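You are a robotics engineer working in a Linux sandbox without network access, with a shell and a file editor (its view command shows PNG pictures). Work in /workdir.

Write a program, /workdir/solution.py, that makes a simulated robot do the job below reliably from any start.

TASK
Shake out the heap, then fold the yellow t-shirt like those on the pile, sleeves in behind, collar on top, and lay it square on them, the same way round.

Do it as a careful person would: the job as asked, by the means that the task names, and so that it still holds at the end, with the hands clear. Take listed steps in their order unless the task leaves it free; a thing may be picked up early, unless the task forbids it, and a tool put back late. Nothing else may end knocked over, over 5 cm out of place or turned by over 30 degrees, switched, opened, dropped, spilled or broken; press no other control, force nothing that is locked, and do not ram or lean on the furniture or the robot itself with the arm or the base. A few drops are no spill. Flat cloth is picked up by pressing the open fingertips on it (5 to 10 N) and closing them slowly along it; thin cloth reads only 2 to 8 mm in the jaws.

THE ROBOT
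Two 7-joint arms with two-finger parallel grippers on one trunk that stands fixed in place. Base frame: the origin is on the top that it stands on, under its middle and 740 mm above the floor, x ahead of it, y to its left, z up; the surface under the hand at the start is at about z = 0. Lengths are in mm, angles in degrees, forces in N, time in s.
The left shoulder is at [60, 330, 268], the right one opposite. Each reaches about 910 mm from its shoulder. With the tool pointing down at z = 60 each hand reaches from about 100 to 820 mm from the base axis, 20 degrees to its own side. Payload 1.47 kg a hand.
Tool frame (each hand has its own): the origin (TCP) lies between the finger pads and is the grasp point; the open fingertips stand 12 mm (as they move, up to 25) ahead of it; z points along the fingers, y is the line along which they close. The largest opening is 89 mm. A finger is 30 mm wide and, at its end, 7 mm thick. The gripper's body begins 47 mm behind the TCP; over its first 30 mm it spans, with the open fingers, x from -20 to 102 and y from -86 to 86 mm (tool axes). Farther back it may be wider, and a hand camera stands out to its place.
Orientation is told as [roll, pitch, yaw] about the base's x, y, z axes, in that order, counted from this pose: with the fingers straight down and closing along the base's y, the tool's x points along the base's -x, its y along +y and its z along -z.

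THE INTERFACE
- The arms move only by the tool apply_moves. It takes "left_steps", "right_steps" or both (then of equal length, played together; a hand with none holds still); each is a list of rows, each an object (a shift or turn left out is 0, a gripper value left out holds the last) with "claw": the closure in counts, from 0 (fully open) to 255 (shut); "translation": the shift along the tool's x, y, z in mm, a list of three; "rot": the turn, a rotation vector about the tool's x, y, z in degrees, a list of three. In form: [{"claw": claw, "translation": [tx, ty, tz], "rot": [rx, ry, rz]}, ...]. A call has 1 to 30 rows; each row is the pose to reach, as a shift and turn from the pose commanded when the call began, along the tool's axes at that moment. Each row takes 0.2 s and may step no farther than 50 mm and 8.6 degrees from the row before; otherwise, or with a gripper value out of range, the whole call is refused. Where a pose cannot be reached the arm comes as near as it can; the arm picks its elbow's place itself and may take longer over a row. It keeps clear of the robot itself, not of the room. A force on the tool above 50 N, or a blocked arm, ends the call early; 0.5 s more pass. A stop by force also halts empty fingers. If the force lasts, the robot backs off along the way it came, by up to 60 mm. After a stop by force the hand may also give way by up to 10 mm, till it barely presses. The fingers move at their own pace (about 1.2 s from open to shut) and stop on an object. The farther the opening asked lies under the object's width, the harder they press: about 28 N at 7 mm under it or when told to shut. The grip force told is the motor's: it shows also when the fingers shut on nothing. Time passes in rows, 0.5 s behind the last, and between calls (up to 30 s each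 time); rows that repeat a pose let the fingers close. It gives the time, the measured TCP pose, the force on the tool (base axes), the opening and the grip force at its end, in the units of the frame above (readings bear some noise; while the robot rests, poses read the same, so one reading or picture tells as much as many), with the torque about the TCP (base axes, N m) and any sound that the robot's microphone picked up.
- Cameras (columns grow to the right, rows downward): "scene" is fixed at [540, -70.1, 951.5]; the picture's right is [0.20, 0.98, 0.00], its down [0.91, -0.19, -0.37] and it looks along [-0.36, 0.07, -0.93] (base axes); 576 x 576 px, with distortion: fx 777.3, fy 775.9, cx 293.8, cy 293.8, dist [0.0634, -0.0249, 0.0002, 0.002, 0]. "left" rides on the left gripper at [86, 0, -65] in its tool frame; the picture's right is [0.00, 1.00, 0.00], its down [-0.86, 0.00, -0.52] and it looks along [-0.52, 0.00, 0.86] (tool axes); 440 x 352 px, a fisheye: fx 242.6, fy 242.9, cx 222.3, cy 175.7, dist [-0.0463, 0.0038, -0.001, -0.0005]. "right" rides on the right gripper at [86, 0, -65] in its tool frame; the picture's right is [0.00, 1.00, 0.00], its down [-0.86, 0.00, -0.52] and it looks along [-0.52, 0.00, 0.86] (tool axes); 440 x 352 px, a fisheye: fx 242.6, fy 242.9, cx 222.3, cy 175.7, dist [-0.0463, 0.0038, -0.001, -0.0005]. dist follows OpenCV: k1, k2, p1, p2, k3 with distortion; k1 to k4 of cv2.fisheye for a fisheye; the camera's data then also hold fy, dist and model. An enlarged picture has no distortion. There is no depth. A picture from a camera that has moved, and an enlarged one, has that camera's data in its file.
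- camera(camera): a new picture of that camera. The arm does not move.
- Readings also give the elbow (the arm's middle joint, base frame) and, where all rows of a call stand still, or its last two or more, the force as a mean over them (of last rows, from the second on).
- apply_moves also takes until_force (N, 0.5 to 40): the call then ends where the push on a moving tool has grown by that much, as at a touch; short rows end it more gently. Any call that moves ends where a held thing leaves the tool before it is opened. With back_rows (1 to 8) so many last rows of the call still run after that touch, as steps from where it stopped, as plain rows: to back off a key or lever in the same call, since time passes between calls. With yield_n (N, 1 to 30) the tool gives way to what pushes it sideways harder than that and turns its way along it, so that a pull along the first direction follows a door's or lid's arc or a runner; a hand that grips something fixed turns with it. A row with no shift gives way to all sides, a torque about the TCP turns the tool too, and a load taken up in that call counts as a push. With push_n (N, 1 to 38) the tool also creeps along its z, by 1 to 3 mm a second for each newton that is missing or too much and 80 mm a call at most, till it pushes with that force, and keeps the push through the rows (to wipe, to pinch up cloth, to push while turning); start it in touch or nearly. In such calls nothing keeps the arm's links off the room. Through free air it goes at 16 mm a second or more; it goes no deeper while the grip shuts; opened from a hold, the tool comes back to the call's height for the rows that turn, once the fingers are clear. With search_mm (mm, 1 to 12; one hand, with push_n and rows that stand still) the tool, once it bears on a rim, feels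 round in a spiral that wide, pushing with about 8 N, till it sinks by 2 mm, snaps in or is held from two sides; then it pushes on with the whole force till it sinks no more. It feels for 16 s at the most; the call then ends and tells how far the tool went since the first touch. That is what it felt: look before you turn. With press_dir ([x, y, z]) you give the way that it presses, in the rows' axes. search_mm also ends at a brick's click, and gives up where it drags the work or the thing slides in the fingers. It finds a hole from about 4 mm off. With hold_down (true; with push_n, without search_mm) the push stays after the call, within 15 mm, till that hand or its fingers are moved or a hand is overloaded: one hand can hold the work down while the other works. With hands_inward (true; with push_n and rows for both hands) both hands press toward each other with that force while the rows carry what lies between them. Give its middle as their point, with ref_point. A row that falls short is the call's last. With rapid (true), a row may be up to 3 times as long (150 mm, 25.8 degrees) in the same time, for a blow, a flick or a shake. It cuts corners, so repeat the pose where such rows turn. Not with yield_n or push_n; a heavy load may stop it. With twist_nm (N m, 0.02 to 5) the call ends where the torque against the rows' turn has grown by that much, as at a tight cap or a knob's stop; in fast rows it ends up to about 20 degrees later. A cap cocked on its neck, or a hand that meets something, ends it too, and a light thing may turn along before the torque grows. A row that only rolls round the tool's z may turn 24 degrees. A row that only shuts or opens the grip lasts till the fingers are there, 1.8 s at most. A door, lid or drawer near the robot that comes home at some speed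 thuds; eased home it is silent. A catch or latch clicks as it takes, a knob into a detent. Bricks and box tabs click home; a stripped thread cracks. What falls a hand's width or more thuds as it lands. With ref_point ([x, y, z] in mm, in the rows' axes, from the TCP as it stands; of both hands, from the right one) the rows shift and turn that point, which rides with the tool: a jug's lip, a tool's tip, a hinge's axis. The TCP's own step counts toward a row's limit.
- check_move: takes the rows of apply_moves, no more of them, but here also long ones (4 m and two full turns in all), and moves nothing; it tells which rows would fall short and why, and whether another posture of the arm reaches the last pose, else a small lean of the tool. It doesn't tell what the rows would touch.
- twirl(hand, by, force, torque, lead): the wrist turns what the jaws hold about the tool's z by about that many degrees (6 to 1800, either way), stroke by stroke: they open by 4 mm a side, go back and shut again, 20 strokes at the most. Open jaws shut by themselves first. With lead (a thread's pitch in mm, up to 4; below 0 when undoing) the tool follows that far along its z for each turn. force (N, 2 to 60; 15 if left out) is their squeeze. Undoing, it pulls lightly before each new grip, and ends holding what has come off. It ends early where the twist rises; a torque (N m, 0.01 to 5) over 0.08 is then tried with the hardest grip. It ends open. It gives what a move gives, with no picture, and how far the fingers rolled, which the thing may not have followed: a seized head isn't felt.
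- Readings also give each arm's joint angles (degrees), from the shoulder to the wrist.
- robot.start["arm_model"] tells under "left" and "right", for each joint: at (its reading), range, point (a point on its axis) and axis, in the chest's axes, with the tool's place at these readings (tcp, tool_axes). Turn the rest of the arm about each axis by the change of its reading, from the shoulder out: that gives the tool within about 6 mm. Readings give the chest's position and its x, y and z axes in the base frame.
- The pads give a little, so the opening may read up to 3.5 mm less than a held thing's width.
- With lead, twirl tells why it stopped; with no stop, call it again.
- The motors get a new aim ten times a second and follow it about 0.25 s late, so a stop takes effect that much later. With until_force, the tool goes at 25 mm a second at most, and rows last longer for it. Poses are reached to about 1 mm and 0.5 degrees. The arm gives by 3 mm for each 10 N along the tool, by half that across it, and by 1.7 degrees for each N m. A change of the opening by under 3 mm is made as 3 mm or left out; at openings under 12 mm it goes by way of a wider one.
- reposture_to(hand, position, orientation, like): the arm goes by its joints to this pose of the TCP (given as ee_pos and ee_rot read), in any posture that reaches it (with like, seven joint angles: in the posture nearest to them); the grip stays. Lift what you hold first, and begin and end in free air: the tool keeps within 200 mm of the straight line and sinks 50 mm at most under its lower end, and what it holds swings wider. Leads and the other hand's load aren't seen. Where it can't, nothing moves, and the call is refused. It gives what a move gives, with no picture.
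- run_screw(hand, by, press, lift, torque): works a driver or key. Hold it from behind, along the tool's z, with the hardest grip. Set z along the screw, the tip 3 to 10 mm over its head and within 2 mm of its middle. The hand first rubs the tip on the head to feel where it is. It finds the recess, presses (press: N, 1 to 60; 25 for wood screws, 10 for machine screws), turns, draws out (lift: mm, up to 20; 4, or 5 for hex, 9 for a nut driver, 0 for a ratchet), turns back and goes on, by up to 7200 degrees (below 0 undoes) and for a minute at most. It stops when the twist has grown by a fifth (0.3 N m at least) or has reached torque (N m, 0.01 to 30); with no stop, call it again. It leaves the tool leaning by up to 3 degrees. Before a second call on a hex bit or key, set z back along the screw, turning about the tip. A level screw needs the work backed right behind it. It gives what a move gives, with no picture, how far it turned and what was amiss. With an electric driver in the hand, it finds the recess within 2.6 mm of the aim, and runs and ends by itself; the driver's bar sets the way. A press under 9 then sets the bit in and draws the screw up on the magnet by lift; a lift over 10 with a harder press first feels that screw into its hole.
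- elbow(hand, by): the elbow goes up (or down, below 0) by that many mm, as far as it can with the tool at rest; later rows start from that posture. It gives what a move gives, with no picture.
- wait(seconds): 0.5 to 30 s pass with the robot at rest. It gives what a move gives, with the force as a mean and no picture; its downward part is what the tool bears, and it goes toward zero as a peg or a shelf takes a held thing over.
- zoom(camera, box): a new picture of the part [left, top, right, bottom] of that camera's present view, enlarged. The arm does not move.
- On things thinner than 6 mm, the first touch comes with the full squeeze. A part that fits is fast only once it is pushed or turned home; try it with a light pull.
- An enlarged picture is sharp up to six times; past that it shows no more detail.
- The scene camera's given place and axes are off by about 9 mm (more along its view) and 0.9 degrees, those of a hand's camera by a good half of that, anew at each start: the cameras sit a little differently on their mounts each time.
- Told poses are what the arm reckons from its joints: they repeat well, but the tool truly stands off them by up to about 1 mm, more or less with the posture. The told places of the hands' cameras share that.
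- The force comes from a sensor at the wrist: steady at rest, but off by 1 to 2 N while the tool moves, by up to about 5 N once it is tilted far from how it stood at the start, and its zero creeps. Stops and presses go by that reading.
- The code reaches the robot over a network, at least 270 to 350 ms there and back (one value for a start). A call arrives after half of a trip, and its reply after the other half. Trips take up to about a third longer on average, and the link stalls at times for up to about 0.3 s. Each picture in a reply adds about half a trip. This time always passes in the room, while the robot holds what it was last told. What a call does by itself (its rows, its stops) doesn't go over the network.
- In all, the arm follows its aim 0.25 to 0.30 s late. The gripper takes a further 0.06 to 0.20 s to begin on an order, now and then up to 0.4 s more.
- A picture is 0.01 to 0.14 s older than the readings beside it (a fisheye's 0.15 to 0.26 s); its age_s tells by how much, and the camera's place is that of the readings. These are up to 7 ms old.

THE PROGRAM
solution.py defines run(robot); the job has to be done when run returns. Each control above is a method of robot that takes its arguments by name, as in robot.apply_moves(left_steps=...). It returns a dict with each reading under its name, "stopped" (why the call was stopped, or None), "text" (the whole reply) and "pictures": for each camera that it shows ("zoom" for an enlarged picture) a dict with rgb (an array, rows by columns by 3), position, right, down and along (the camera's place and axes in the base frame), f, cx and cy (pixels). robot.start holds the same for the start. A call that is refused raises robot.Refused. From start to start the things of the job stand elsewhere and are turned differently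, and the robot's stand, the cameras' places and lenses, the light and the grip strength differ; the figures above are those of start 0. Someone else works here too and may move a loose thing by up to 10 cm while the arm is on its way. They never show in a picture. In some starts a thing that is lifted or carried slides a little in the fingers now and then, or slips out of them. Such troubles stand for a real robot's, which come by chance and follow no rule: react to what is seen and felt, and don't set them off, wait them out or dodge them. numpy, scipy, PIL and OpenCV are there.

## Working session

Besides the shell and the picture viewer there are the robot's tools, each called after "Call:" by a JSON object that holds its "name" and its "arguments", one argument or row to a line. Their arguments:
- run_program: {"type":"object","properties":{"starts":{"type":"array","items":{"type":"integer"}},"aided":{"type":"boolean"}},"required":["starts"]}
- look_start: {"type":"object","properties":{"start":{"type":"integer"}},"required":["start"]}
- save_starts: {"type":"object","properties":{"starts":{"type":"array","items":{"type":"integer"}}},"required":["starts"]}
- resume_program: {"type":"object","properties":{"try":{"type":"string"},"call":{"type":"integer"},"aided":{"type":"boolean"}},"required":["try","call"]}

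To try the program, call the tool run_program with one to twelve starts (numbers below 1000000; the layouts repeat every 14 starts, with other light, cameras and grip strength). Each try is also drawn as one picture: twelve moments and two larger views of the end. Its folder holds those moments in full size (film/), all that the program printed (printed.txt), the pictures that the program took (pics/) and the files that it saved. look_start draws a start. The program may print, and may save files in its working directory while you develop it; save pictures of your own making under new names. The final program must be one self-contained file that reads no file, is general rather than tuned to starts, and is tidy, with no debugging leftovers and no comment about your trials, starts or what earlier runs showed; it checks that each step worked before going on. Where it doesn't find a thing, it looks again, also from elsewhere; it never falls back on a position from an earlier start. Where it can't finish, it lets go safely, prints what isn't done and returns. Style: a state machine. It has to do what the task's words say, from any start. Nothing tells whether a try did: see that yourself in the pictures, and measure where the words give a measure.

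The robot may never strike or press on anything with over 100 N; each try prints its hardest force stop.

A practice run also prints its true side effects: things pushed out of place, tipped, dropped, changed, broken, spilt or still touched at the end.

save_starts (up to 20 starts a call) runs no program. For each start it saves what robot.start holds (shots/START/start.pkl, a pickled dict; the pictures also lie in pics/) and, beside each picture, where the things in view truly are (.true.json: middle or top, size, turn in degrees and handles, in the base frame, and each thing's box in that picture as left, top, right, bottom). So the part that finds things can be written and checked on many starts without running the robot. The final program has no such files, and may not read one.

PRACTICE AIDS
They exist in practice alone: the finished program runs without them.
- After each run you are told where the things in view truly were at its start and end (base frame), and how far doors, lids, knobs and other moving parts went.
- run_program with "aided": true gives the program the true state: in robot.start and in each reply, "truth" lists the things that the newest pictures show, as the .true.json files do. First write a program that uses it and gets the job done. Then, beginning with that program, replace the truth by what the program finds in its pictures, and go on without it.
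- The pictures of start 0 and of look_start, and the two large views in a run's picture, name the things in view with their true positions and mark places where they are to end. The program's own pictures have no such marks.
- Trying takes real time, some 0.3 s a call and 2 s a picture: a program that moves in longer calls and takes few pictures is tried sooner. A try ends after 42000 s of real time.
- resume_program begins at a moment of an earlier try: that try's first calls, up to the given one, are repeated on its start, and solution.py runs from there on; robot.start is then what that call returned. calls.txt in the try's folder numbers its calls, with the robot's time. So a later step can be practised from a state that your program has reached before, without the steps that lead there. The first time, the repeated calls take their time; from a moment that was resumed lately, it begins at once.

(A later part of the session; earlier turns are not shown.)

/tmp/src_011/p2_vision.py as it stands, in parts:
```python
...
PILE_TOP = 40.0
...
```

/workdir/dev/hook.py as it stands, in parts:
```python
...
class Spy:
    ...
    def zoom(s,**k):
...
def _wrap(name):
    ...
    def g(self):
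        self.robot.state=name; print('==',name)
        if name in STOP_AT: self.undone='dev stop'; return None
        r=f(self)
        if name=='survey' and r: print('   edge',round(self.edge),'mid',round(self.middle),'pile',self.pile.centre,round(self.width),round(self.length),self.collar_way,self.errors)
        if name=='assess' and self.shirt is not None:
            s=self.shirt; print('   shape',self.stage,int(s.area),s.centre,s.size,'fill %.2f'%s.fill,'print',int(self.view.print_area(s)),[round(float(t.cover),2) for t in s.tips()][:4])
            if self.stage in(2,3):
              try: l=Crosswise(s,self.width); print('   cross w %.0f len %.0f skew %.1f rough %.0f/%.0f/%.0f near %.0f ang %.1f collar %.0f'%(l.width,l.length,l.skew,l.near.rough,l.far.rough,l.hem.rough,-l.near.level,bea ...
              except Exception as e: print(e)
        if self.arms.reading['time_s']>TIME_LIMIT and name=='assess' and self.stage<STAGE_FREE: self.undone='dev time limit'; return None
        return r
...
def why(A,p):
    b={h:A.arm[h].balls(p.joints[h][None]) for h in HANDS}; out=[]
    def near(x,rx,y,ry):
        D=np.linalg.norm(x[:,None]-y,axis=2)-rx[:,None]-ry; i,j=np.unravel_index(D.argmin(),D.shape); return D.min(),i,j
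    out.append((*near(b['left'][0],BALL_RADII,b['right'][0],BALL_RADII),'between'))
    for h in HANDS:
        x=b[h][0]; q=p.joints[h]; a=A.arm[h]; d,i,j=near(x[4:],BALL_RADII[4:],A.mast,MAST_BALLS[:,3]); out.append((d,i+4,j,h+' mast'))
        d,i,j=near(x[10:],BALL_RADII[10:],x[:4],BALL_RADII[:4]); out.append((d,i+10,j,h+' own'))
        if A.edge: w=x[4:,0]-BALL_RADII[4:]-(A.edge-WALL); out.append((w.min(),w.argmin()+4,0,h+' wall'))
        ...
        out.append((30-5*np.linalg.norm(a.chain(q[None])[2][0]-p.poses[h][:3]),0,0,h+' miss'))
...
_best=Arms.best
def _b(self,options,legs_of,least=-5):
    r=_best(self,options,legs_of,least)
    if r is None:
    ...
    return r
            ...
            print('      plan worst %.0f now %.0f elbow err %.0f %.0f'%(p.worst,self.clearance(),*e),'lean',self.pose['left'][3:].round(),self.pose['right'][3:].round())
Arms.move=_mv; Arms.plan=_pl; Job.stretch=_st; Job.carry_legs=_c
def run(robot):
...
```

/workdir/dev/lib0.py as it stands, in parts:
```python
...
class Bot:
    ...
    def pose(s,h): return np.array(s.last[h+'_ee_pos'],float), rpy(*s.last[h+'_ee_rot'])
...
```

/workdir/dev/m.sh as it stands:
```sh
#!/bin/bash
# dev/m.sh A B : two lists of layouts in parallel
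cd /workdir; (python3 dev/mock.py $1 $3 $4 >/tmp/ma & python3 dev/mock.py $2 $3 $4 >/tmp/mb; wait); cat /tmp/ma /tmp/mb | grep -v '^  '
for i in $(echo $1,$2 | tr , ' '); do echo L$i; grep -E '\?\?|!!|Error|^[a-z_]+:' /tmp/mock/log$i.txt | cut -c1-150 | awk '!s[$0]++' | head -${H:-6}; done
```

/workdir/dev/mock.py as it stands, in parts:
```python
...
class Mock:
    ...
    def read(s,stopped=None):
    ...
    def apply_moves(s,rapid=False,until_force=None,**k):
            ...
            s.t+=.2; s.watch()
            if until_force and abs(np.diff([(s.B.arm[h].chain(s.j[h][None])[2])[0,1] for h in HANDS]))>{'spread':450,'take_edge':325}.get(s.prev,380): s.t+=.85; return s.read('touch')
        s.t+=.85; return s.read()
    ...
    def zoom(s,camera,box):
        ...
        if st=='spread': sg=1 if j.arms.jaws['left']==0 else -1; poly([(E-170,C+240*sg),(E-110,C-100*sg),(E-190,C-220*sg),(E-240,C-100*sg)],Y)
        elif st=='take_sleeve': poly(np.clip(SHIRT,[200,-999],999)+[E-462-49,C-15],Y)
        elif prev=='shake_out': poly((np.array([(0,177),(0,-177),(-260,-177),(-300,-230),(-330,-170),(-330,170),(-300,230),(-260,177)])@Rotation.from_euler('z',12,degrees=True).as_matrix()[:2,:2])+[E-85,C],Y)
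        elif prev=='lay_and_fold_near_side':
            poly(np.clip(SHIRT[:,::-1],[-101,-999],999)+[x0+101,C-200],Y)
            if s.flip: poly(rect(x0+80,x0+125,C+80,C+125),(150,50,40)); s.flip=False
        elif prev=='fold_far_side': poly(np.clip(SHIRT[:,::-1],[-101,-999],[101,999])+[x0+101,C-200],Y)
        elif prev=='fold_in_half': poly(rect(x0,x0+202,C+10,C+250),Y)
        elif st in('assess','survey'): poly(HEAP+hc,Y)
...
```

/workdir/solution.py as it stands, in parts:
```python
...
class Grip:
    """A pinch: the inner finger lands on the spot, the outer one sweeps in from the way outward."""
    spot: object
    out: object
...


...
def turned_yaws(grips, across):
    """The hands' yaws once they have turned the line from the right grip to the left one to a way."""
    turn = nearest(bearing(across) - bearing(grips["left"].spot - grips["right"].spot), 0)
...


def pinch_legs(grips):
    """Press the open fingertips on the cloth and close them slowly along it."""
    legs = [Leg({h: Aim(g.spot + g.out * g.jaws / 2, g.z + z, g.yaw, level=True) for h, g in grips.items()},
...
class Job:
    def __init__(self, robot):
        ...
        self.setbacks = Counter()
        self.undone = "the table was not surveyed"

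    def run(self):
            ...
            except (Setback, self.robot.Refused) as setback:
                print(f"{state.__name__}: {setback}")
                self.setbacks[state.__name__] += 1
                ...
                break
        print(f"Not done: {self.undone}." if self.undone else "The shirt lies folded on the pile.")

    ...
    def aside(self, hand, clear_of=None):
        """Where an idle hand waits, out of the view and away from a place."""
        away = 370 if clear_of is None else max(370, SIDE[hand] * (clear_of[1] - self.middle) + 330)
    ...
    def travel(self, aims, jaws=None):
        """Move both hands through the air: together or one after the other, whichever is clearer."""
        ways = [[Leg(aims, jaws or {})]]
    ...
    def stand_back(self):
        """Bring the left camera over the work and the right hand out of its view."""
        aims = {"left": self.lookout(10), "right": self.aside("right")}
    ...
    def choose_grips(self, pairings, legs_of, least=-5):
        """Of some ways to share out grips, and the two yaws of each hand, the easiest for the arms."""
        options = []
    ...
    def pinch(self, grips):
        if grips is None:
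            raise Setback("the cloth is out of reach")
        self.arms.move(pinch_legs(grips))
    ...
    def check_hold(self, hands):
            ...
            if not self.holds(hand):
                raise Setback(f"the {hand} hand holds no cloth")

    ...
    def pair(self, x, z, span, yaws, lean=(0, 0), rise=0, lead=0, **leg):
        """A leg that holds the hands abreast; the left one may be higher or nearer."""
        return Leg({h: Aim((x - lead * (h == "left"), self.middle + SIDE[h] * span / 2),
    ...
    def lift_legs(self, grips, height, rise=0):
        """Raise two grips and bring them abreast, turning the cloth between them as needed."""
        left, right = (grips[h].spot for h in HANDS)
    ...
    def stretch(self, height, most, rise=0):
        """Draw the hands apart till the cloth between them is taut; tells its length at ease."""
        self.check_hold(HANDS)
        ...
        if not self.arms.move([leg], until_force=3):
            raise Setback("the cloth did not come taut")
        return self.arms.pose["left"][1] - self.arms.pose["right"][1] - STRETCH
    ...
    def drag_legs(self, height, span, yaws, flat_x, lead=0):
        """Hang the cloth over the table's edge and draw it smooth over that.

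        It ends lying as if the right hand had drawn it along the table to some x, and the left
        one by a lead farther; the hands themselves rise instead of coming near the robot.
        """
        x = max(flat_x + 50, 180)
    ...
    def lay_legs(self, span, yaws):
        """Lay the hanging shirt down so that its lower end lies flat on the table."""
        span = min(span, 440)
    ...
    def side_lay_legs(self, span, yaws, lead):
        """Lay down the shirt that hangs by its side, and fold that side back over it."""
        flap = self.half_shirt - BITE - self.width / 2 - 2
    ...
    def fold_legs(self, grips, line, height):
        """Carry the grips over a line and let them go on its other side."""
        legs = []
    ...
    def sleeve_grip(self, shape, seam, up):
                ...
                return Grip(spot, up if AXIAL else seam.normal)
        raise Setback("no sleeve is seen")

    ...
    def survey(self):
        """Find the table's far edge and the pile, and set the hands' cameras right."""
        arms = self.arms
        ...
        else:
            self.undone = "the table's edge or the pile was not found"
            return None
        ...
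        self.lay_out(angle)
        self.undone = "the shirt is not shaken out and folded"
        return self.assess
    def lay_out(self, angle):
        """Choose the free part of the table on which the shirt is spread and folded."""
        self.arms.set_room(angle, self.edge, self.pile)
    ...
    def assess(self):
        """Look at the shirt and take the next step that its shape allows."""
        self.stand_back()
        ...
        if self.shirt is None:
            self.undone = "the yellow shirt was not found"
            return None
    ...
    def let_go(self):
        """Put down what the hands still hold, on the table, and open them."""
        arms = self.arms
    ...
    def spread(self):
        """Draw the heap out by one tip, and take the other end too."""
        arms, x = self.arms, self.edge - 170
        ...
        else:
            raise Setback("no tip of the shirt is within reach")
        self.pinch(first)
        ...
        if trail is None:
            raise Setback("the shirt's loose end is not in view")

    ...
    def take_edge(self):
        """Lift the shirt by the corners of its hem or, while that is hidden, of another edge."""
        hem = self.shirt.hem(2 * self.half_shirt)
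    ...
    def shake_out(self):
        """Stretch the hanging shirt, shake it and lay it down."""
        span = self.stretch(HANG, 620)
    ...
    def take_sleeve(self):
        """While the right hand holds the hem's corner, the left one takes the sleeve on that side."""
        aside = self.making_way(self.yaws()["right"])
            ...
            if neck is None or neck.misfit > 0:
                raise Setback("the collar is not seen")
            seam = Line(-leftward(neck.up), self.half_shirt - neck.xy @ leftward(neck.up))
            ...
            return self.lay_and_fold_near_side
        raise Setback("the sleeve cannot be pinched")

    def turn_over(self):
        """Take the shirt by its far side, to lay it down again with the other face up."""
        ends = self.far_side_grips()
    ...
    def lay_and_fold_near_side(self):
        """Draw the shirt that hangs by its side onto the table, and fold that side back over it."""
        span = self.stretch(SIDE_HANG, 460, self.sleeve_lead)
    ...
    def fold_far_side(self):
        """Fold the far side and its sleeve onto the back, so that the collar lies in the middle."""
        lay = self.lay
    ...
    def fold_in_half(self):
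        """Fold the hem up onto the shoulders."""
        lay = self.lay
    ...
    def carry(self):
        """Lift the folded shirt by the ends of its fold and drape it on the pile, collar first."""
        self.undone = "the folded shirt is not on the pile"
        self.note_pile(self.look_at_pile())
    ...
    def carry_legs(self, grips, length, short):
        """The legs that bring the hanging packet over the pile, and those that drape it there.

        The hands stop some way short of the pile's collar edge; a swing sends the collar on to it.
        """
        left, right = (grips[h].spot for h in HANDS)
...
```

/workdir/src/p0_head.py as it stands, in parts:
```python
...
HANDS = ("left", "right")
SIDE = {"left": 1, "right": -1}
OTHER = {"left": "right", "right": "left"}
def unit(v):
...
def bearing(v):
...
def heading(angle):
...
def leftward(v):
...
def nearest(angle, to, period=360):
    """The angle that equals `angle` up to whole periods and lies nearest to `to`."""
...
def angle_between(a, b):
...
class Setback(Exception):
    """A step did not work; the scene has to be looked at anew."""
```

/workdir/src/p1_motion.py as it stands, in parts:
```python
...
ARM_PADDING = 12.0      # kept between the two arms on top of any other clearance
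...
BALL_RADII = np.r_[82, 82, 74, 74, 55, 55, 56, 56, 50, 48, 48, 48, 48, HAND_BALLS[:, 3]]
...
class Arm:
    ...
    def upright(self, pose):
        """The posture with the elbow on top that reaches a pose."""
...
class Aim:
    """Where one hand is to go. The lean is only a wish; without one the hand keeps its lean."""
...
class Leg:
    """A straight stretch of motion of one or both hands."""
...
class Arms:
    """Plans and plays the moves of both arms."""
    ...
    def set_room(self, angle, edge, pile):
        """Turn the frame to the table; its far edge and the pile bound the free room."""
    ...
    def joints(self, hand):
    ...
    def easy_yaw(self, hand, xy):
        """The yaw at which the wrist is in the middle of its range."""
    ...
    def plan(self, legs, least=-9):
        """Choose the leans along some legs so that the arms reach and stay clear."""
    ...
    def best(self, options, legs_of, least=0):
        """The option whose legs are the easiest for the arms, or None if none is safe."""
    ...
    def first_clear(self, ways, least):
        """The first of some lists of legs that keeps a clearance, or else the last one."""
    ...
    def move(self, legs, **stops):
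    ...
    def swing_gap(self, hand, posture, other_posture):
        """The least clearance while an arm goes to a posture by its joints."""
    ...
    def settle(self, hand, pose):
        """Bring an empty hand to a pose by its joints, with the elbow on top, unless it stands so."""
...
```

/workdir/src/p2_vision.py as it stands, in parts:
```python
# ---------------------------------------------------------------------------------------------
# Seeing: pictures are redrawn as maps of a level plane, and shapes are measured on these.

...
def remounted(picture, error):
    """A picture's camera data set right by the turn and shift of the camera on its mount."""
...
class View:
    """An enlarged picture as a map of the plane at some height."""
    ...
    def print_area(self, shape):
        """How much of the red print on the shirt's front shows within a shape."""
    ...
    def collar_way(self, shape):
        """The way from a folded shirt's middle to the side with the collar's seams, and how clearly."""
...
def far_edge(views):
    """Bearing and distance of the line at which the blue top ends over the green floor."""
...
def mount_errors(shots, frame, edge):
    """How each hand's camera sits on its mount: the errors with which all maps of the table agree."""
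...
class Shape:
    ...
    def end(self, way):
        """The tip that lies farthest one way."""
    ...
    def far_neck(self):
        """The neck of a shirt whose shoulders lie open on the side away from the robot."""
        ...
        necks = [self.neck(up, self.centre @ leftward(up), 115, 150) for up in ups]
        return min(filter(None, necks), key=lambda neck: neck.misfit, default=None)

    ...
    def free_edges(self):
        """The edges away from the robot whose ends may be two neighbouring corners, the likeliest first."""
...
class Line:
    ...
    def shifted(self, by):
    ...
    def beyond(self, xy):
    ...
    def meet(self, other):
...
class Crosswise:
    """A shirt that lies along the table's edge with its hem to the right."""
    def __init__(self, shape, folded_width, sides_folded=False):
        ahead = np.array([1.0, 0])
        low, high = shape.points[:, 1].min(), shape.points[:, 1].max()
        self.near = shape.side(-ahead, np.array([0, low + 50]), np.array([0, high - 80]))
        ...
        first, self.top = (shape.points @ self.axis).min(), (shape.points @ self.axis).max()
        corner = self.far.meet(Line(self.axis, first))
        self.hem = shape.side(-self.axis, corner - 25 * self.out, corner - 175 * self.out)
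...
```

```bash
cd /workdir; cat > dev/ed.py <<'E'
def sub(p,pairs):
    p='/workdir/src/'+p if p[0]=='p' else p
    s=open(p).read()
    for a,b in pairs:
        if isinstance(a,tuple):
            i=s.index(a[0]); assert s.count(a[0])==1,(s.count(a[0]),a[0]); j=s.index(a[1],i) if a[1] else len(s); s=s[:i]+b+s[j:]
        else:
            assert s.count(a)==1,(s.count(a),a)
            s=s.replace(a,b)
    open(p,'w').write(s)
E
python3 - <<'E'
import sys; sys.path.insert(0,'dev'); from ed import sub
sub('p2_vision.py',[
('        return min(filter(None, necks), key=lambda neck: neck.misfit, default=None)','        return min((n for n in necks if n and n.up[0] > 0.7), key=lambda n: n.misfit, default=None)'),
(('        ahead = np.array([1.0, 0])\n        low','        corner = self.far.meet'),'''        self.out = np.array([1.0, 0])
        for _ in range(2):
            self.axis = leftward(self.out)
            first, self.top = (shape.points @ self.axis).min(), (shape.points @ self.axis).max()
            start, shoulder, armpit = (self.axis * at for at in (first + 45, self.top - 60, self.top - 215))
            self.near = shape.side(-self.out, start, shoulder)
            self.far = shape.side(self.out, start, shoulder if sides_folded else armpit)
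            self.out = unit(self.far.normal - self.near.normal * sides_folded)
        self.axis = leftward(self.out)
        first, self.top = (shape.points @ self.axis).min(), (shape.points @ self.axis).max()
'''),
])
E
cat > src/p3_task.py <<'E'

# ---------------------------------------------------------------------------------------------
# The job: a state machine. Each state returns the next one.

VIEW_BOX = [60, 0, 380, 270]    # the part of a hand camera's picture that the fingers leave free
CLOTH_TOP = 4.0
PILE_RIM = 4.0                  # the pile's rounded rim, which its outline leaves out
HEM_PER_WIDTH = 1.69            # a shirt's width, in widths of a folded one
JAWS = 42.0                     # opening with which a pinch begins
BITE = 25.0                     # how far inside an edge the inner finger lands
SLEEVE_OUT = 0.0                # how far outside the side seam's line a sleeve is held to hang the shirt
CUFF_OUT = 45.0                 # and to fold it in
LOOP = 8.0                      # cloth that a fold's bend takes up
FLAP_LEAN = 30.0
FLAP_END = 22.0                 # height at which a side is let go
HALF_END = 34.0                 # and the hem
TRAIL_HEIGHTS = [0, 45, 70, 100, 142, 200, 280, 340]    # a hand that drags cloth at such a height ...
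TRAIL_GAINS = [0, 10, 22, 42, 75, 127, 200, 258]        # ... draws it so much farther than on the table
HANG = 485.0                    # height of the hands when the shirt is shaken
SIDE_HANG = 440.0
STRETCH = 25.0                  # how much the cloth gives when it is drawn taut
SIDE_SLACK = 12.0
HEM_TURN = -75.0                # how the hand at the hem's corner turns to hold the shirt by its side
SLEEVE_TWIST = -60.0
SLEEVE_LOOP = 30.0
CARRY_BITE = 40.0
CARRY_JAWS = 64.0
CARRY_PRESS = 1.0
SWING = (1.3, 50)
MOST_STEPS = 120

HEAPED, LAID, ONE_SIDE_FOLDED, SIDES_FOLDED, FOLDED = range(5)


@dataclass
class Grip:
    """A pinch: the inner finger lands on the spot, the outer one sweeps in from the way outward."""
    spot: object
    out: object
    jaws: float = JAWS
    z: float = 0.3
    yaw: float = 0.0
    loop: float = 20.0      # cloth that a fold takes up, in its bend and under the fingertips
    twist: float = 0.0      # how the hand turns during a fold
    smooths: bool = True    # whether the opened fingers stroke the edge flat after a fold


def trail_height(gain):
    return float(np.interp(gain, TRAIL_GAINS, TRAIL_HEIGHTS))


def turned_yaws(grips, across):
    """The hands' yaws once they have turned the line from the right grip to the left one to a way."""
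    turn = angle_between(grips["left"].spot - grips["right"].spot, across)
    return {hand: grip.yaw + turn for hand, grip in grips.items()}


def pinch_legs(grips):
    """Press the open fingertips on the cloth and close them slowly along it."""
    legs = [Leg({h: Aim(g.spot + g.out * g.jaws / 2, g.z + z, g.yaw, level=True) for h, g in grips.items()},
                {h: g.jaws for h, g in grips.items()}) for z in (110, 22)]
    for i, share in enumerate([1, 0.75, 0.5, 0.25, 0, 0, 0]):
        aims = {}
        for hand, grip in grips.items():
            opening = share * grip.jaws
            drawn_back = np.interp(opening, [0, 8, 19, 33, 47, 61], [0.6, 0, -0.3, 0.1, 1.3, 3.9])
            xy = grip.spot + grip.out * (opening / 2 + 0.6 * (i == 5))
            aims[hand] = Aim(xy, grip.z - drawn_back, grip.yaw, None)
        legs.append(Leg(aims, {h: share * g.jaws for h, g in grips.items()}, pace=8, rest=int(i == 0)))
    return legs


def parting_legs(aims, away=(0, 0), still=()):
    """Open the fingers where they are and draw them off the cloth; some may only rise."""
    def leg(out, up, lean, **how):
        return Leg({h: Aim(a.xy + np.multiply(away, out * (h not in still)), a.z + up, a.yaw, lean)
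                    for h, a in aims.items()}, **how)

    return [leg(0, 3, None, jaws={h: 40 for h in aims}, rest=2), leg(26, 16, None, pace=15), leg(28, 95, (0, 0))]


def fold_legs(grips, line, height):
    """Carry the grips over a line and let them go on its other side."""
    legs = []
    for angle in (40, 90, 135, 180):
        aims, share = {}, angle / 180
        for hand, grip in grips.items():
            radius = line.beyond(grip.spot)
            xy = grip.spot + line.normal * (radius * (np.cos(np.radians(angle)) - 1) + grip.loop * share)
            z = 0.75 * radius * np.sin(np.radians(angle)) + height * share
            aims[hand] = Aim(xy, z, grip.yaw + grip.twist * min(angle / 135, 1),
                             line.normal * FLAP_LEAN * max(2 * share - 1, 0))
        legs.append(Leg(aims, pace=28))
    return legs + parting_legs(legs[-1].aims, -line.normal, [h for h, g in grips.items() if not g.smooths])


class Job:
    def __init__(self, robot):
        self.robot = robot
        self.arms = Arms(robot)
        self.errors = {hand: np.zeros(6) for hand in HANDS}
        self.edge = self.middle = self.fold_line = None
        self.pile = self.collar_way = self.width = self.length = None
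        self.view = self.shirt = self.lay = None
        self.stage = HEAPED
        self.by_hem = False         # whether the hands are thought to hold the hem
        self.sleeve_lead = 0.0      # how much farther out the sleeve is held than the hem
        self.drag_errors = {hand: 0.0 for hand in HANDS}    # by how much each hand draws the shirt too far
        self.turned_over = False    # whether the last lay began from well seen grips
        self.drape_error = np.zeros(2)
        self.tried_tips = []
        self.setbacks = Counter()
        self.undone = "the table was not surveyed"

    def run(self):
        state = self.survey
        for _ in range(MOST_STEPS):
            try:
                state = state()
            except (Setback, self.robot.Refused) as setback:
                print(f"{state.__name__}: {setback}")
                self.setbacks[state.__name__] += 1
                if self.setbacks[state.__name__] % 3 == 0:
                    self.stage = HEAPED
                state = self.let_go
            if state is None:
                break
        else:
            self.let_go()
        print(f"Not done: {self.undone}." if self.undone else "The shirt lies folded on the pile.")

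    # Looking

    def picture(self, hand):
        return self.robot.zoom(camera=hand, box=VIEW_BOX)["pictures"]["zoom"]

    def see(self, hand, height=CLOTH_TOP):
        return View(remounted(self.picture(hand), self.errors[hand]), self.arms.frame, height)

    def lookout(self, shift=0, height=440):
        return Aim((max(self.edge - 210, 215), self.middle + shift), height, 180, (15, 0))

    def aside(self, hand, clear_of=None):
        """Where an idle hand waits, out of the view and away from a place."""
        away = 370 if clear_of is None else max(370, SIDE[hand] * (clear_of[1] - self.middle) + 330)
        x = max(self.edge - 30, self.arms.arm[hand].shoulder[0] + 220)
        return Aim((x, self.middle + SIDE[hand] * away), 330, 180)

    def travel(self, aims, jaws=None):
        """Move both hands through the air: together or one after the other, whichever is clearer."""
        ways = [[Leg(aims, jaws or {})]]
        if not self.arms.plan(ways[0]).worst > 12 and len(aims) == 2:
            for hand in HANDS:
                ways.append([Leg({hand: aims[hand]}, jaws or {}), Leg({OTHER[hand]: aims[OTHER[hand]]})])
                ways.append([Leg({hand: self.aside(hand)}, jaws or {})]
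                            + [Leg({h: aims[h]}) for h in (OTHER[hand], hand)])
            ways = [self.arms.best(ways, lambda legs: legs, -5) or ways[0]]
        self.arms.move(ways[0])

    def stand_back(self):
        """Bring the left camera over the work and the right hand out of its view."""
        aims = {"left": self.lookout(10), "right": self.aside("right")}
        self.travel(aims, {hand: 89 for hand in HANDS})
        for hand in HANDS:
            self.arms.settle(hand, self.arms.pose[hand])

    def look_at_pile(self, height=PILE_TOP):
        centre = self.pile.centre
        self.travel({"left": self.aside("left"),
                     "right": Aim(centre + [40, 0], 340, self.arms.easy_yaw("right", centre), (8, 0))},
                    {"right": 89})
        return self.see("right", height)

    def note_pile(self, view):
        pile = view.pile()
        if pile is not None:
            self.pile = self.arms.pile = pile
            self.collar_way = view.collar_way(pile)[0]
            self.length = np.ptp(pile.points @ self.collar_way) + 2 * PILE_RIM
            self.width = np.ptp(pile.points @ leftward(self.collar_way)) + 2 * PILE_RIM
        return pile is not None

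    def lay_out(self, angle):
        """Choose the free part of the table on which the shirt is spread and folded."""
        self.arms.set_room(angle, self.edge, self.pile)
        self.middle = max(self.pile.points[:, 1].max() + 250,
                          min(0, 1.2 * (self.arms.arm["left"].shoulder[1] - 330)))
        self.fold_line = float(np.interp(self.edge, [400, 450, 500], [84, 128, 160]))

    @property
    def half_shirt(self):
        return HEM_PER_WIDTH * self.width / 2

    # Handling cloth

    def level(self, xy):
        """The height of what lies under the cloth."""
        return PILE_TOP if self.pile.outside(xy) < 0 else 0.0

    def tip_grip(self, tip):
        spot = tip.xy - 36 * tip.way
        return Grip(spot, tip.way, 50, self.level(spot) + 0.3)

    def sleeve_grip(self, shape, seam, most):
        """The grip on a sleeve's upper edge, up to some way outside the line of the side seam."""
        up = leftward(seam.normal)
        top = (shape.points @ up).max()
        for outside in np.arange(most, -26, -4):
            line = seam.shifted(outside)
            reach = shape.reach(up, [-line.level, -line.level - 12])
            spot = line.meet(Line(up, reach[0] - BITE - 2))
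            if reach.min() > top - 120 and spot[0] < self.edge - 5 and self.pile.outside(spot) > 45:
                return Grip(spot, up, loop=SLEEVE_LOOP, twist=SLEEVE_TWIST, smooths=False)
        raise Setback("no sleeve is seen")

    def far_side_grips(self, sleeve_out):
        lay = self.lay
        return {"left": self.sleeve_grip(self.shirt, lay.far, sleeve_out),
                "right": Grip(lay.far.shifted(-BITE).meet(lay.hem.shifted(-19)), lay.out)}

    def choose_grips(self, pairings, legs_of, least=0):
        """Of some ways to share out grips, and the two yaws of each hand, the easiest for the arms."""
        options = []
        for grips in pairings:
            choices = [self.arms.yaws(h, g.spot, g.out) for h, g in grips.items()]
            for yaws in itertools.product(*choices):
                options.append({h: replace(g, yaw=yaw) for (h, g), yaw in zip(grips.items(), yaws)})
        return self.arms.best(options, lambda grips: pinch_legs(grips) + legs_of(grips), least)

    def pinch(self, grips):
        if grips is None:
            raise Setback("the cloth is out of reach")
        self.arms.move(pinch_legs(grips))
        self.check_hold(grips)

    def holds(self, hand):
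        return self.arms.jaws[hand] == 0 and self.arms.opening(hand) > 0.9

    def check_hold(self, hands):
        for hand in hands:
            if not self.holds(hand):
                raise Setback(f"the {hand} hand holds no cloth")

    def release(self, hands, away=(0, 0)):
        poses = {h: self.arms.pose[h] for h in hands}
        self.arms.move(parting_legs({h: Aim(p[:2], p[2], p[5]) for h, p in poses.items()}, away))

    def yaws(self):
        return {hand: self.arms.pose[hand][5] for hand in HANDS}

    def pair(self, x, z, span, yaws, lean=(0, 0), rise=0, lead=0, shift=0, **leg):
        """A leg that holds the hands abreast; the left one may be higher or nearer."""
        return Leg({h: Aim((x - lead * (h == "left"), self.middle + shift + SIDE[h] * span / 2),
                           z + rise * (h == "left"), yaws[h], lean) for h in HANDS}, **leg)

    def lift_legs(self, grips, height):
        """Raise two grips and bring them abreast, turning the cloth between them as needed."""
        left, right = (grips[h].spot for h in HANDS)
        span, turn = min(np.linalg.norm(left - right), 320), angle_between(left - right, (0, 1))
        centre = (left + right) / 4 + np.array([self.edge - 60, self.middle]) / 2
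        across = heading(90 - turn / 2) * span / 2
        return [Leg({h: Aim(g.spot, g.z + 120, g.yaw) for h, g in grips.items()}),
                Leg({h: Aim(centre + SIDE[h] * across, 310, g.yaw + turn / 2) for h, g in grips.items()}),
                self.pair(self.edge - 60, height, span - 15, turned_yaws(grips, (0, 1)))]

    def stretch(self, height, most, rise=0):
        """Draw the hands apart till the cloth between them is taut; tells its length at ease."""
        self.check_hold(HANDS)
        leg = self.pair(self.edge - 60, height, most, self.yaws(), rise=rise, pace=8)
        if not self.arms.move([leg], until_force=3):
            raise Setback("the cloth did not come taut")
        return self.arms.pose["left"][1] - self.arms.pose["right"][1] - STRETCH

    def shake(self, height, span, rise=0):
        swings = [(0, 0), (90, -40), (-40, 0), (90, -40), (-40, 0), (0, 0)]
        legs = [self.pair(self.edge - 60 + x, height + z, span, self.yaws(), rise=rise, pace=140) for x, z in swings]
        legs[-1].rest = 2
        self.arms.move(legs, rapid=True)
        self.check_hold(HANDS)

    def drag_legs(self, height, span, yaws, flat_x, least_x, lead=0, shift=0):
        """Hang the cloth over the table's edge and draw it smooth over that.

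        It ends lying as if the right hand had drawn it along the table to some x, and the left
        one by a lead farther; the hands rise instead of coming nearer than the least x.
        """
        gain = max(least_x + max(lead, 0) - flat_x, 10)
        return [self.pair(self.edge + 45, height - 60, span, yaws, rise=lead, shift=shift),
                self.pair(self.edge + 45, 170, span, yaws, rise=lead, shift=shift),
                self.pair(self.edge - 90, 80, span, yaws, lead=lead, shift=shift),
                self.pair(flat_x + gain, trail_height(gain), span, yaws, lead=lead, shift=shift, pace=36)]

    def lay_legs(self, span, yaws):
        """Lay the hanging shirt down so that its lower end lies flat on the table."""
        span = min(span, 440)
        return self.drag_legs(HANG, span, yaws, self.edge - 420, 180) + [self.pair(190, 65, span, yaws)]

    def hem_lay_legs(self, span, yaws):
        """The same for a shirt that hangs by its hem: its right sleeve is to lie clear of the pile."""
        shift = float(np.clip(40 - self.middle, 0, 40))
        return self.drag_legs(HANG, span, yaws, self.edge - 470, 180, shift=shift) + [
            self.pair(190, 140, span, yaws, shift=shift)]

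    def side_lay_legs(self, span, yaws, lead, least_x=170):
        """Lay down the shirt that hangs by its side, and fold that side back over it."""
        flap, errors = self.half_shirt - BITE - self.width / 2, self.drag_errors
        legs = self.drag_legs(SIDE_HANG, span, yaws, self.fold_line - flap + errors["right"], least_x,
                              lead + errors["right"] - errors["left"])
        legs += [self.pair(self.fold_line + 14, flap + 8, span - SIDE_SLACK / 2, yaws, (-FLAP_LEAN / 2, 0),
                           rise=lead, pace=28),
                 self.pair(self.fold_line + flap - LOOP, FLAP_END, span - SIDE_SLACK, yaws, (-FLAP_LEAN, 0),
                           lead=-lead, pace=20)]
        return legs + parting_legs(legs[-1].aims, (1, 0))

    # States

    def survey(self):
        """Find the table's far edge and the pile, and set the hands' cameras right."""
        arms = self.arms
        poses = {"left": np.array([320, 0, 420, 15, 0, 180.0]), "right": np.array([500, -380, 340, 0, 0, 180.0])}
        postures = {h: arms.arm[h].upright(poses[h]) for h in HANDS}
        first = max(HANDS, key=lambda h: min(arms.swing_gap(h, postures[h], arms.joints(OTHER[h])),
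                                             arms.swing_gap(OTHER[h], postures[OTHER[h]], postures[h])))
        for hand in (first, OTHER[first]):
            arms.settle(hand, poses[hand])
        for shift in ((0, 0), (60, -90), (60, 110)):
            arms.move([Leg({h: Aim(p[:2] + shift, p[2], p[5], p[3:5]) for h, p in poses.items()})])
            shots = [(hand, self.picture(hand)) for hand in HANDS]
            table = far_edge([View(picture, arms.frame, 0) for _, picture in shots])
            if table is not None:
                arms.set_room(*table, None)
                if any(self.note_pile(View(picture, arms.frame, PILE_TOP)) for _, picture in shots[::-1]):
                    break
                arms.set_room(0.0, None, None)
        else:
            self.undone = "the table's edge or the pile was not found"
            return None
        angle, self.edge = table
        self.lay_out(angle)

        x, y = self.edge - 150, self.middle
        for hand, aim in (("left", Aim((x, y + 90), 330, 250, (0, 15))),
                          ("left", Aim((x, y + 40), 260, 110, (0, -12))),
                          ("right", Aim((x, y - 30), 380, 250, (5, 14))),
                          ("right", Aim((x, y - 30), 300, 160, (12, -4)))):
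            self.travel({hand: aim, OTHER[hand]: self.aside(OTHER[hand])})
            shots.append((hand, self.picture(hand)))
        self.errors = mount_errors(shots, arms.frame, self.edge)
        angle, self.edge = far_edge([View(remounted(picture, self.errors[hand]), np.eye(3), 0)
                                     for hand, picture in shots]) or table
        self.lay_out(angle)
        self.note_pile(self.look_at_pile())
        self.lay_out(angle)
        self.undone = "the shirt is not shaken out and folded"
        return self.assess

    def assess(self):
        """Look at the shirt and take the next step that its shape allows."""
        self.stand_back()
        self.view = self.see("left")
        shirt = self.shirt = self.view.shirt()
        if shirt is None:
            self.undone = "the yellow shirt was not found"
            return None
        if self.stage == HEAPED:
            return self.spread
        if self.stage == FOLDED and shirt.size.max() < self.length + 40 and shirt.fill > 0.8:
            return self.carry
        if np.ptp(shirt.points[:, 1]) > 1.7 * self.length:
            if self.stage >= SIDES_FOLDED:
                lay = self.lay = Crosswise(shirt, self.width, sides_folded=True)
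                if (max(lay.near.rough, lay.far.rough, lay.beyond) < 15 and lay.hem.rough < 20
                        and np.abs(np.subtract(lay.widths, self.width)).max() < 24):
                    return self.fold_in_half
            lay = self.lay = Crosswise(shirt, self.width)
            if lay.far.rough < 10 and lay.hem.rough < 12 and lay.hem_skew < 13 and 30 < lay.beyond < 115:
                self.learn_drag()
                neat = lay.near.rough < 13 and lay.taper < 5 and abs(lay.collar - self.width / 2) < 16
                face_down = self.view.print_area(shirt) < 150
                return self.fold_far_side if self.stage >= ONE_SIDE_FOLDED and neat and face_down else self.turn_over
        return self.take_edge if shirt.free_edges() or shirt.hem(2 * self.half_shirt) else self.spread

    def learn_drag(self):
        """Note how much nearer than meant the last lay has brought each end of the shirt."""
        meant = self.fold_line + self.width / 2 + self.half_shirt
        for hand in HANDS if self.turned_over else ():
            seam = self.lay.far.meet(Line(np.array([0, 1.0]), self.middle + SIDE[hand] * 175))[0]
            self.drag_errors[hand] = float(np.clip(self.drag_errors[hand] + 0.7 * (meant - seam), -40, 40))
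        self.turned_over = False

    def let_go(self):
        """Put down what the hands still hold, on the table, and open them."""
        arms = self.arms
        holding = [hand for hand in HANDS if self.holds(hand)]
        empty = [hand for hand in HANDS if hand not in holding and arms.pose[hand][2] < 130]
        self.turned_over = False
        if empty:
            self.release(empty)
        if any(arms.pose[h][2] > 170 for h in holding):
            self.stage = HEAPED
            if len(holding) == 1:
                self.travel({OTHER[holding[0]]: self.aside(OTHER[holding[0]])})
            spots = {h: self.middle + SIDE[h] * 110 * (len(holding) - 1) for h in holding}
            arms.move([Leg({h: Aim((x, spots[h]), z, arms.pose[h][5]) for h in holding})
                       for x, z in ((self.edge - 40, HANG), (self.edge - 130, HANG), (self.edge - 260, 80))])
        if holding:
            self.release(holding)
        return self.assess

    def spread(self):
        """Draw the heap out by one tip, and take the other end too."""
        arms, x = self.arms, self.edge - 170

        def trail_legs(grips):
            (hand, grip), = grips.items()
            over = (grip.spot + self.shirt.centre) / 2
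            stops = [(grip.spot, grip.z + 130), (over, grip.z + 270), ((x, self.middle - SIDE[hand] * 60), 520),
                     ((x, self.middle - SIDE[hand] * 80), 400), ((x, self.middle + SIDE[hand] * 230), 120)]
            return [Leg({hand: Aim(xy, z, grip.yaw)}) for xy, z in stops]

        tips = [t for t in self.shirt.tips() if t.xy[0] < self.edge + 5]
        tips.sort(key=lambda t: sum(np.linalg.norm(t.xy - old) < 30 for old in self.tried_tips))
        for tip, hand in itertools.product(tips, HANDS):
            other = OTHER[hand]
            self.travel({other: self.aside(other, tip.xy)})
            first = self.choose_grips([{hand: self.tip_grip(tip)}], trail_legs)
            if first:
                self.tried_tips.append(tip.xy)
                break
        else:
            raise Setback("no tip of the shirt is within reach")
        self.pinch(first)
        self.stage = HEAPED
        arms.move(trail_legs(first))
        self.check_hold(first)

        self.travel({other: self.lookout(-SIDE[hand] * 130, 400)}, {other: 89})
        trail = self.see(other).shirt()
        if trail is None:
            raise Setback("the shirt's loose end is not in view")

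        def lift_legs(grips):
            yaws = {hand: first[hand].yaw, other: grips[other].yaw}
            return [Leg({other: Aim(grips[other].spot, 120, yaws[other])}), self.pair(self.edge - 60, HANG, 280, yaws)]

        second = self.choose_grips(
            [{other: self.tip_grip(trail.end((0, -SIDE[hand])))}],
            lambda grips: lift_legs(grips) + self.lay_legs(440, {hand: first[hand].yaw, other: grips[other].yaw}), -5)
        self.pinch(second)
        arms.move(lift_legs(second))
        self.by_hem = False
        return self.shake_out

    def take_edge(self):
        """Lift the shirt by the corners of its hem or, while that is hidden, of another edge."""
        hem = self.shirt.hem(2 * self.half_shirt)
        for edge in ([hem] if hem else []) + self.shirt.free_edges()[:3]:
            if edge is hem:
                along = leftward(hem.out)
                ends = [Grip(tip.xy - BITE * way - 19 * hem.out, way)
                        for tip, way in ((hem.left, along), (hem.right, -along))]
            else:
                ends = [self.tip_grip(edge.left), self.tip_grip(edge.right)]

            def legs_of(grips):
                yaws, legs = turned_yaws(grips, (0, 1)), self.lift_legs(grips, HANG)
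                if edge is not hem:
                    return legs + self.lay_legs(440, yaws)
                legs += self.hem_lay_legs(hem.span - 2 * BITE, yaws)
                return legs + [Leg({"right": replace(legs[-1].aims["right"], yaw=yaws["right"] + HEM_TURN)})]

            ends.sort(key=lambda grip: -grip.spot[1])
            pairings = [ends, ends[::-1]] if abs(edge.out[1]) > 0.85 else [ends]
            grips = self.choose_grips([dict(zip(HANDS, pairing)) for pairing in pairings], legs_of)
            if grips:
                self.pinch(grips)
                self.arms.move(self.lift_legs(grips, HANG))
                self.by_hem = edge is hem
                return self.shake_out
        return self.spread

    def shake_out(self):
        """Stretch the hanging shirt, shake it and lay it down."""
        span = self.stretch(HANG, 620)
        self.shake(HANG, span)
        by_hem = self.by_hem and abs(span - 2 * (self.half_shirt - BITE)) < 45
        self.arms.move((self.hem_lay_legs if by_hem else self.lay_legs)(span, self.yaws()))
        self.stage = LAID
        self.release(["left"] if by_hem else HANDS)
        return self.take_sleeve if by_hem else self.assess

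    def take_sleeve(self):
        """While the right hand holds the hem's corner, the left one takes the sleeve on that side."""
        corner, hem_yaw = self.arms.pose["right"][:2], self.yaws()["right"]

        def yaws_of(grips):
            return {"left": grips["left"].yaw + 90, "right": hem_yaw + HEM_TURN}

        def turn_legs(grips):
            yaws = yaws_of(grips)
            return [Leg({"left": Aim(grips["left"].spot, 130, yaws["left"] - 90)}),
                    Leg({"left": Aim((self.edge - 30, self.middle + 30), 330, yaws["left"] - 45),
                         "right": Aim((max(self.edge - 230, 240), self.middle - 190), 310, yaws["right"])}),
                    self.pair(self.edge - 60, SIDE_HANG, 330, yaws, rise=self.sleeve_lead)]

        misses = 0
        for room in ((0, 0), (-45, 0), (-80, -20), (-100, -60), (-40, -110), (20, -145)):
            if any(room):
                leg = Leg({"right": Aim(corner + room, 140 + 0.5 * min(room[0], 0), hem_yaw)})
                if self.arms.plan([leg]).worst < 0:
                    continue
                self.arms.move([leg])
            self.check_hold(["right"])
            self.travel({"left": self.lookout(60)}, {"left": 89})
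            top = self.see("left").shirt()
            neck = top and top.far_neck()
            if neck is None:
                raise Setback("the collar is not seen")
            seam = Line(-leftward(neck.up), self.half_shirt - neck.xy @ leftward(neck.up))
            sleeve = self.sleeve_grip(top, seam, SLEEVE_OUT - 12 * misses)
            self.sleeve_lead = BITE + seam.beyond(sleeve.spot)
            grips = self.choose_grips([{"left": sleeve}], lambda grips: turn_legs(grips)
                                      + self.side_lay_legs(360, yaws_of(grips), self.sleeve_lead))
            if grips:
                self.arms.move(pinch_legs(grips))
                if self.holds("left"):
                    self.arms.move(turn_legs(grips))
                    return self.lay_and_fold_near_side
                self.release(["left"])
                misses += 1
        raise Setback("the sleeve cannot be pinched")

    def turn_over(self):
        """Take the shirt by its far side, to lay it down again with the other face up."""
        ends = self.far_side_grips(SLEEVE_OUT)
        lead = self.sleeve_lead = BITE + self.lay.far.beyond(ends["left"].spot)

        def yaws_of(grips):
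            return {h: g.yaw - bearing(self.lay.out) for h, g in grips.items()}

        def lift_legs(grips):
            return [Leg({h: Aim(g.spot, 120, g.yaw) for h, g in grips.items()}),
                    self.pair(self.edge - 60, SIDE_HANG, 330, yaws_of(grips), rise=lead)]

        grips = self.choose_grips([ends], lambda g: lift_legs(g) + self.side_lay_legs(360, yaws_of(g), lead))
        self.pinch(grips)
        self.arms.move(lift_legs(grips))
        self.turned_over = True
        return self.lay_and_fold_near_side

    def lay_and_fold_near_side(self):
        """Draw the shirt that hangs by its side onto the table, and fold that side back over it."""
        span = self.stretch(SIDE_HANG, 460, self.sleeve_lead)
        self.shake(SIDE_HANG, span, self.sleeve_lead)
        ways = (self.side_lay_legs(span, self.yaws(), self.sleeve_lead, x) for x in range(90, 171, 20))
        self.arms.move(self.arms.first_clear(ways, 10))
        self.stage = ONE_SIDE_FOLDED
        return self.assess

    def fold_far_side(self):
        """Fold the far side and its sleeve onto the back, so that the collar lies in the middle."""
        lay = self.lay
        width = np.clip(2 * lay.collar, self.width - 6, self.width + 8)
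        line = Line(-lay.near.normal, width - lay.near.level)
        grips = self.choose_grips([self.far_side_grips(CUFF_OUT)], lambda grips: fold_legs(grips, line, FLAP_END))
        self.pinch(grips)
        self.arms.move(fold_legs(grips, line, FLAP_END))
        self.stage = SIDES_FOLDED
        return self.assess

    def fold_in_half(self):
        """Fold the hem up onto the shoulders."""
        lay = self.lay
        line = Line(-lay.axis, max(lay.length / 2 + 6, self.length) - lay.top)
        near, far = (Grip(lay.hem.shifted(-BITE).meet(side.shifted(-26)), -lay.axis, z=1)
                     for side in (lay.near, lay.far))
        grips = self.choose_grips([{"left": far, "right": near}, {"left": near, "right": far}],
                                  lambda grips: fold_legs(grips, line, HALF_END), -2)
        self.pinch(grips)
        self.arms.move(fold_legs(grips, line, HALF_END))
        self.stage = FOLDED
        return self.assess

    def carry(self):
        """Lift the folded shirt by the ends of its fold and drape it on the pile, collar first."""
        self.undone = "the folded shirt is not on the pile"
        self.note_pile(self.look_at_pile())
        self.stand_back()
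        packet = self.see("left").shirt() or self.shirt
        way = heading(nearest(packet.angle, 90, 90))
        fold, sides, length = packet.fold(way)
        ends = {h: Grip(fold.shifted(-CARRY_BITE).meet(side.shifted(-26)), fold.normal, CARRY_JAWS, CARRY_PRESS)
                for h, side in zip(HANDS, sides)}
        for short in range(20, 160, 15):
            grips = self.choose_grips([ends], lambda grips: sum(self.carry_legs(grips, length, short), []), 2)
            if grips:
                break
        self.pinch(grips)
        bring, drape = self.carry_legs(grips, length, short)
        self.arms.move(bring)
        self.check_hold(HANDS)
        self.arms.move(drape, rapid=True)
        return self.inspect

    def carry_legs(self, grips, length, short):
        """The legs that bring the hanging packet over the pile, and those that drape it there.

        The hands stop some way short of the pile's collar edge; a swing sends the collar on to it.
        """
        left, right = (grips[h].spot for h in HANDS)
        forward, span = -self.collar_way, np.linalg.norm(left - right)
        turn = angle_between(left - right, leftward(forward))
        hang = length - CARRY_BITE
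        high, swing = PILE_TOP + hang + 38, min(SWING[0] * short + SWING[1], 180)
        start = self.pile.centre + forward * (short - length / 2)

        def abreast(centre, z, share=1.0, lean=0, **leg):
            across = heading(bearing(left - right) + share * turn) * span / 2
            return Leg({h: Aim(centre + SIDE[h] * across, z, g.yaw + share * turn, -forward * lean)
                        for h, g in grips.items()}, **leg)

        origin, wait = (left + right) / 2, start + forward * swing
        via = np.array([max(origin[0], wait[0]) + 30, origin[1]])
        bring = [abreast(origin, grips["left"].z + 90, 0, pace=25), abreast(via, high, 0, pace=30)]
        bring += [abreast(via + share * 0.6 * (wait - via) * [0, 1], high, share, pace=30) for share in (1 / 3, 2 / 3, 1)]
        bring += [abreast(wait, high, pace=25, rest=6)]
        drape = [abreast(start + forward * out, z, pace=148) for out, z in (
            (swing / 2, high), (0, high), (0, high - 30), (12, high - 170), (30, PILE_TOP + 65))]
        drape += [abreast(start + forward * (hang - short - 12), PILE_TOP + 55, lean=15, pace=22),
                  abreast(start + forward * (hang - short), PILE_TOP + 16, lean=FLAP_LEAN, pace=15)]
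        return bring, drape + parting_legs(drape[-1].aims, forward)

    def inspect(self):
        self.look_at_pile(PILE_TOP + 15)
        self.undone = None
        return None


def run(robot):
    Job(robot).run()
E
python3 - <<'E'
import sys; sys.path.insert(0,'dev'); from ed import sub
sub('/workdir/dev/hook.py',[
(("            if self.stage in(2,3):","        if self.arms.reading['time_s']>TIME"),'''            if self.stage in(2,3):
              try: l=Crosswise(s,self.width,self.stage==3); print('   cross w %.0f %.0f len %.0f hemskew %.1f taper %.1f rough %.0f/%.0f/%.0f beyond %.0f ang %.1f near %.0f collar %.0f'%(*l.widths,l.length,l.hem_skew,l.taper,l.near.rough,l.far.rough,l.hem.rough,l.beyond,bearing(l.out),-l.near.level,l.collar),'line',round(self.fold_line),'errs',[round(x) for x in self.drag_errors.values()])
              except Exception as e: print(e)
'''),
("out.append((*near(b['left'][0],BALL_RADII,b['right'][0],BALL_RADII),'between'))","out.append((*near(b['left'][0],BALL_RADII+ARM_PADDING,b['right'][0],BALL_RADII),'between'))"),
("def _b(self,options,legs_of,least=-5):","def _b(self,options,legs_of,least=0):"),
("Arms.move=_mv;","""_fc=Arms.first_clear
def _f(self,ways,least):
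    r=_fc(self,ways,least); a=r[3].aims; print('   drag end L',np.round(a['left'].xy),'R',np.round(a['right'].xy),'z %.0f'%a['left'].z,'lead %.0f'%self.robot.job.sleeve_lead); return r
Arms.first_clear=_f
_fl=fold_legs
_pinch=Job.pinch
def _pi(self,g):
    if g: print('   grips',{h[0]:(x.spot.round().tolist(),round(x.yaw)) for h,x in g.items()},'u %.0f'%self.lay.far.beyond(g['left'].spot) if self.robot.state=='fold_far_side' else '')
    return _pinch(self,g)
Job.pinch=_pi
Arms.move=_mv;"""),
])
sub('/workdir/dev/mock.py',[
("+[E-462-49,C-15],Y)","+[E-462-49,C+np.clip(40-C,0,40)],Y)"),
("np.clip(SHIRT[:,::-1],[-101,-999],999)+[x0+101,C-200]","np.clip(SHIRT[:,::-1],[-105,-999],999)+[x0+105,C-200]"),
("np.clip(SHIRT[:,::-1],[-101,-999],[101,999])+[x0+101,C-200]","np.clip(SHIRT[:,::-1],[-105,-999],[105,999])+[x0+105,C-200]"),
("rect(x0,x0+202,C+10,C+250)","rect(x0,x0+210,C+30,C+275)"),
("{'spread':450,'take_edge':325}","{'spread':450,'take_edge':328}"),
])
E
./build.sh dev; time N=20 dev/m.sh 1f,7f,4f,12f 0f,8f,11f,3f,10f
```

```text
1f cpu 44 sim 231 survey spread shake_out take_edge shake_out take_slee lay_and_f turn_over lay_and_f fold_far_ fold_in_h carry short 35 inspect | The shirt lies folded on the pile.
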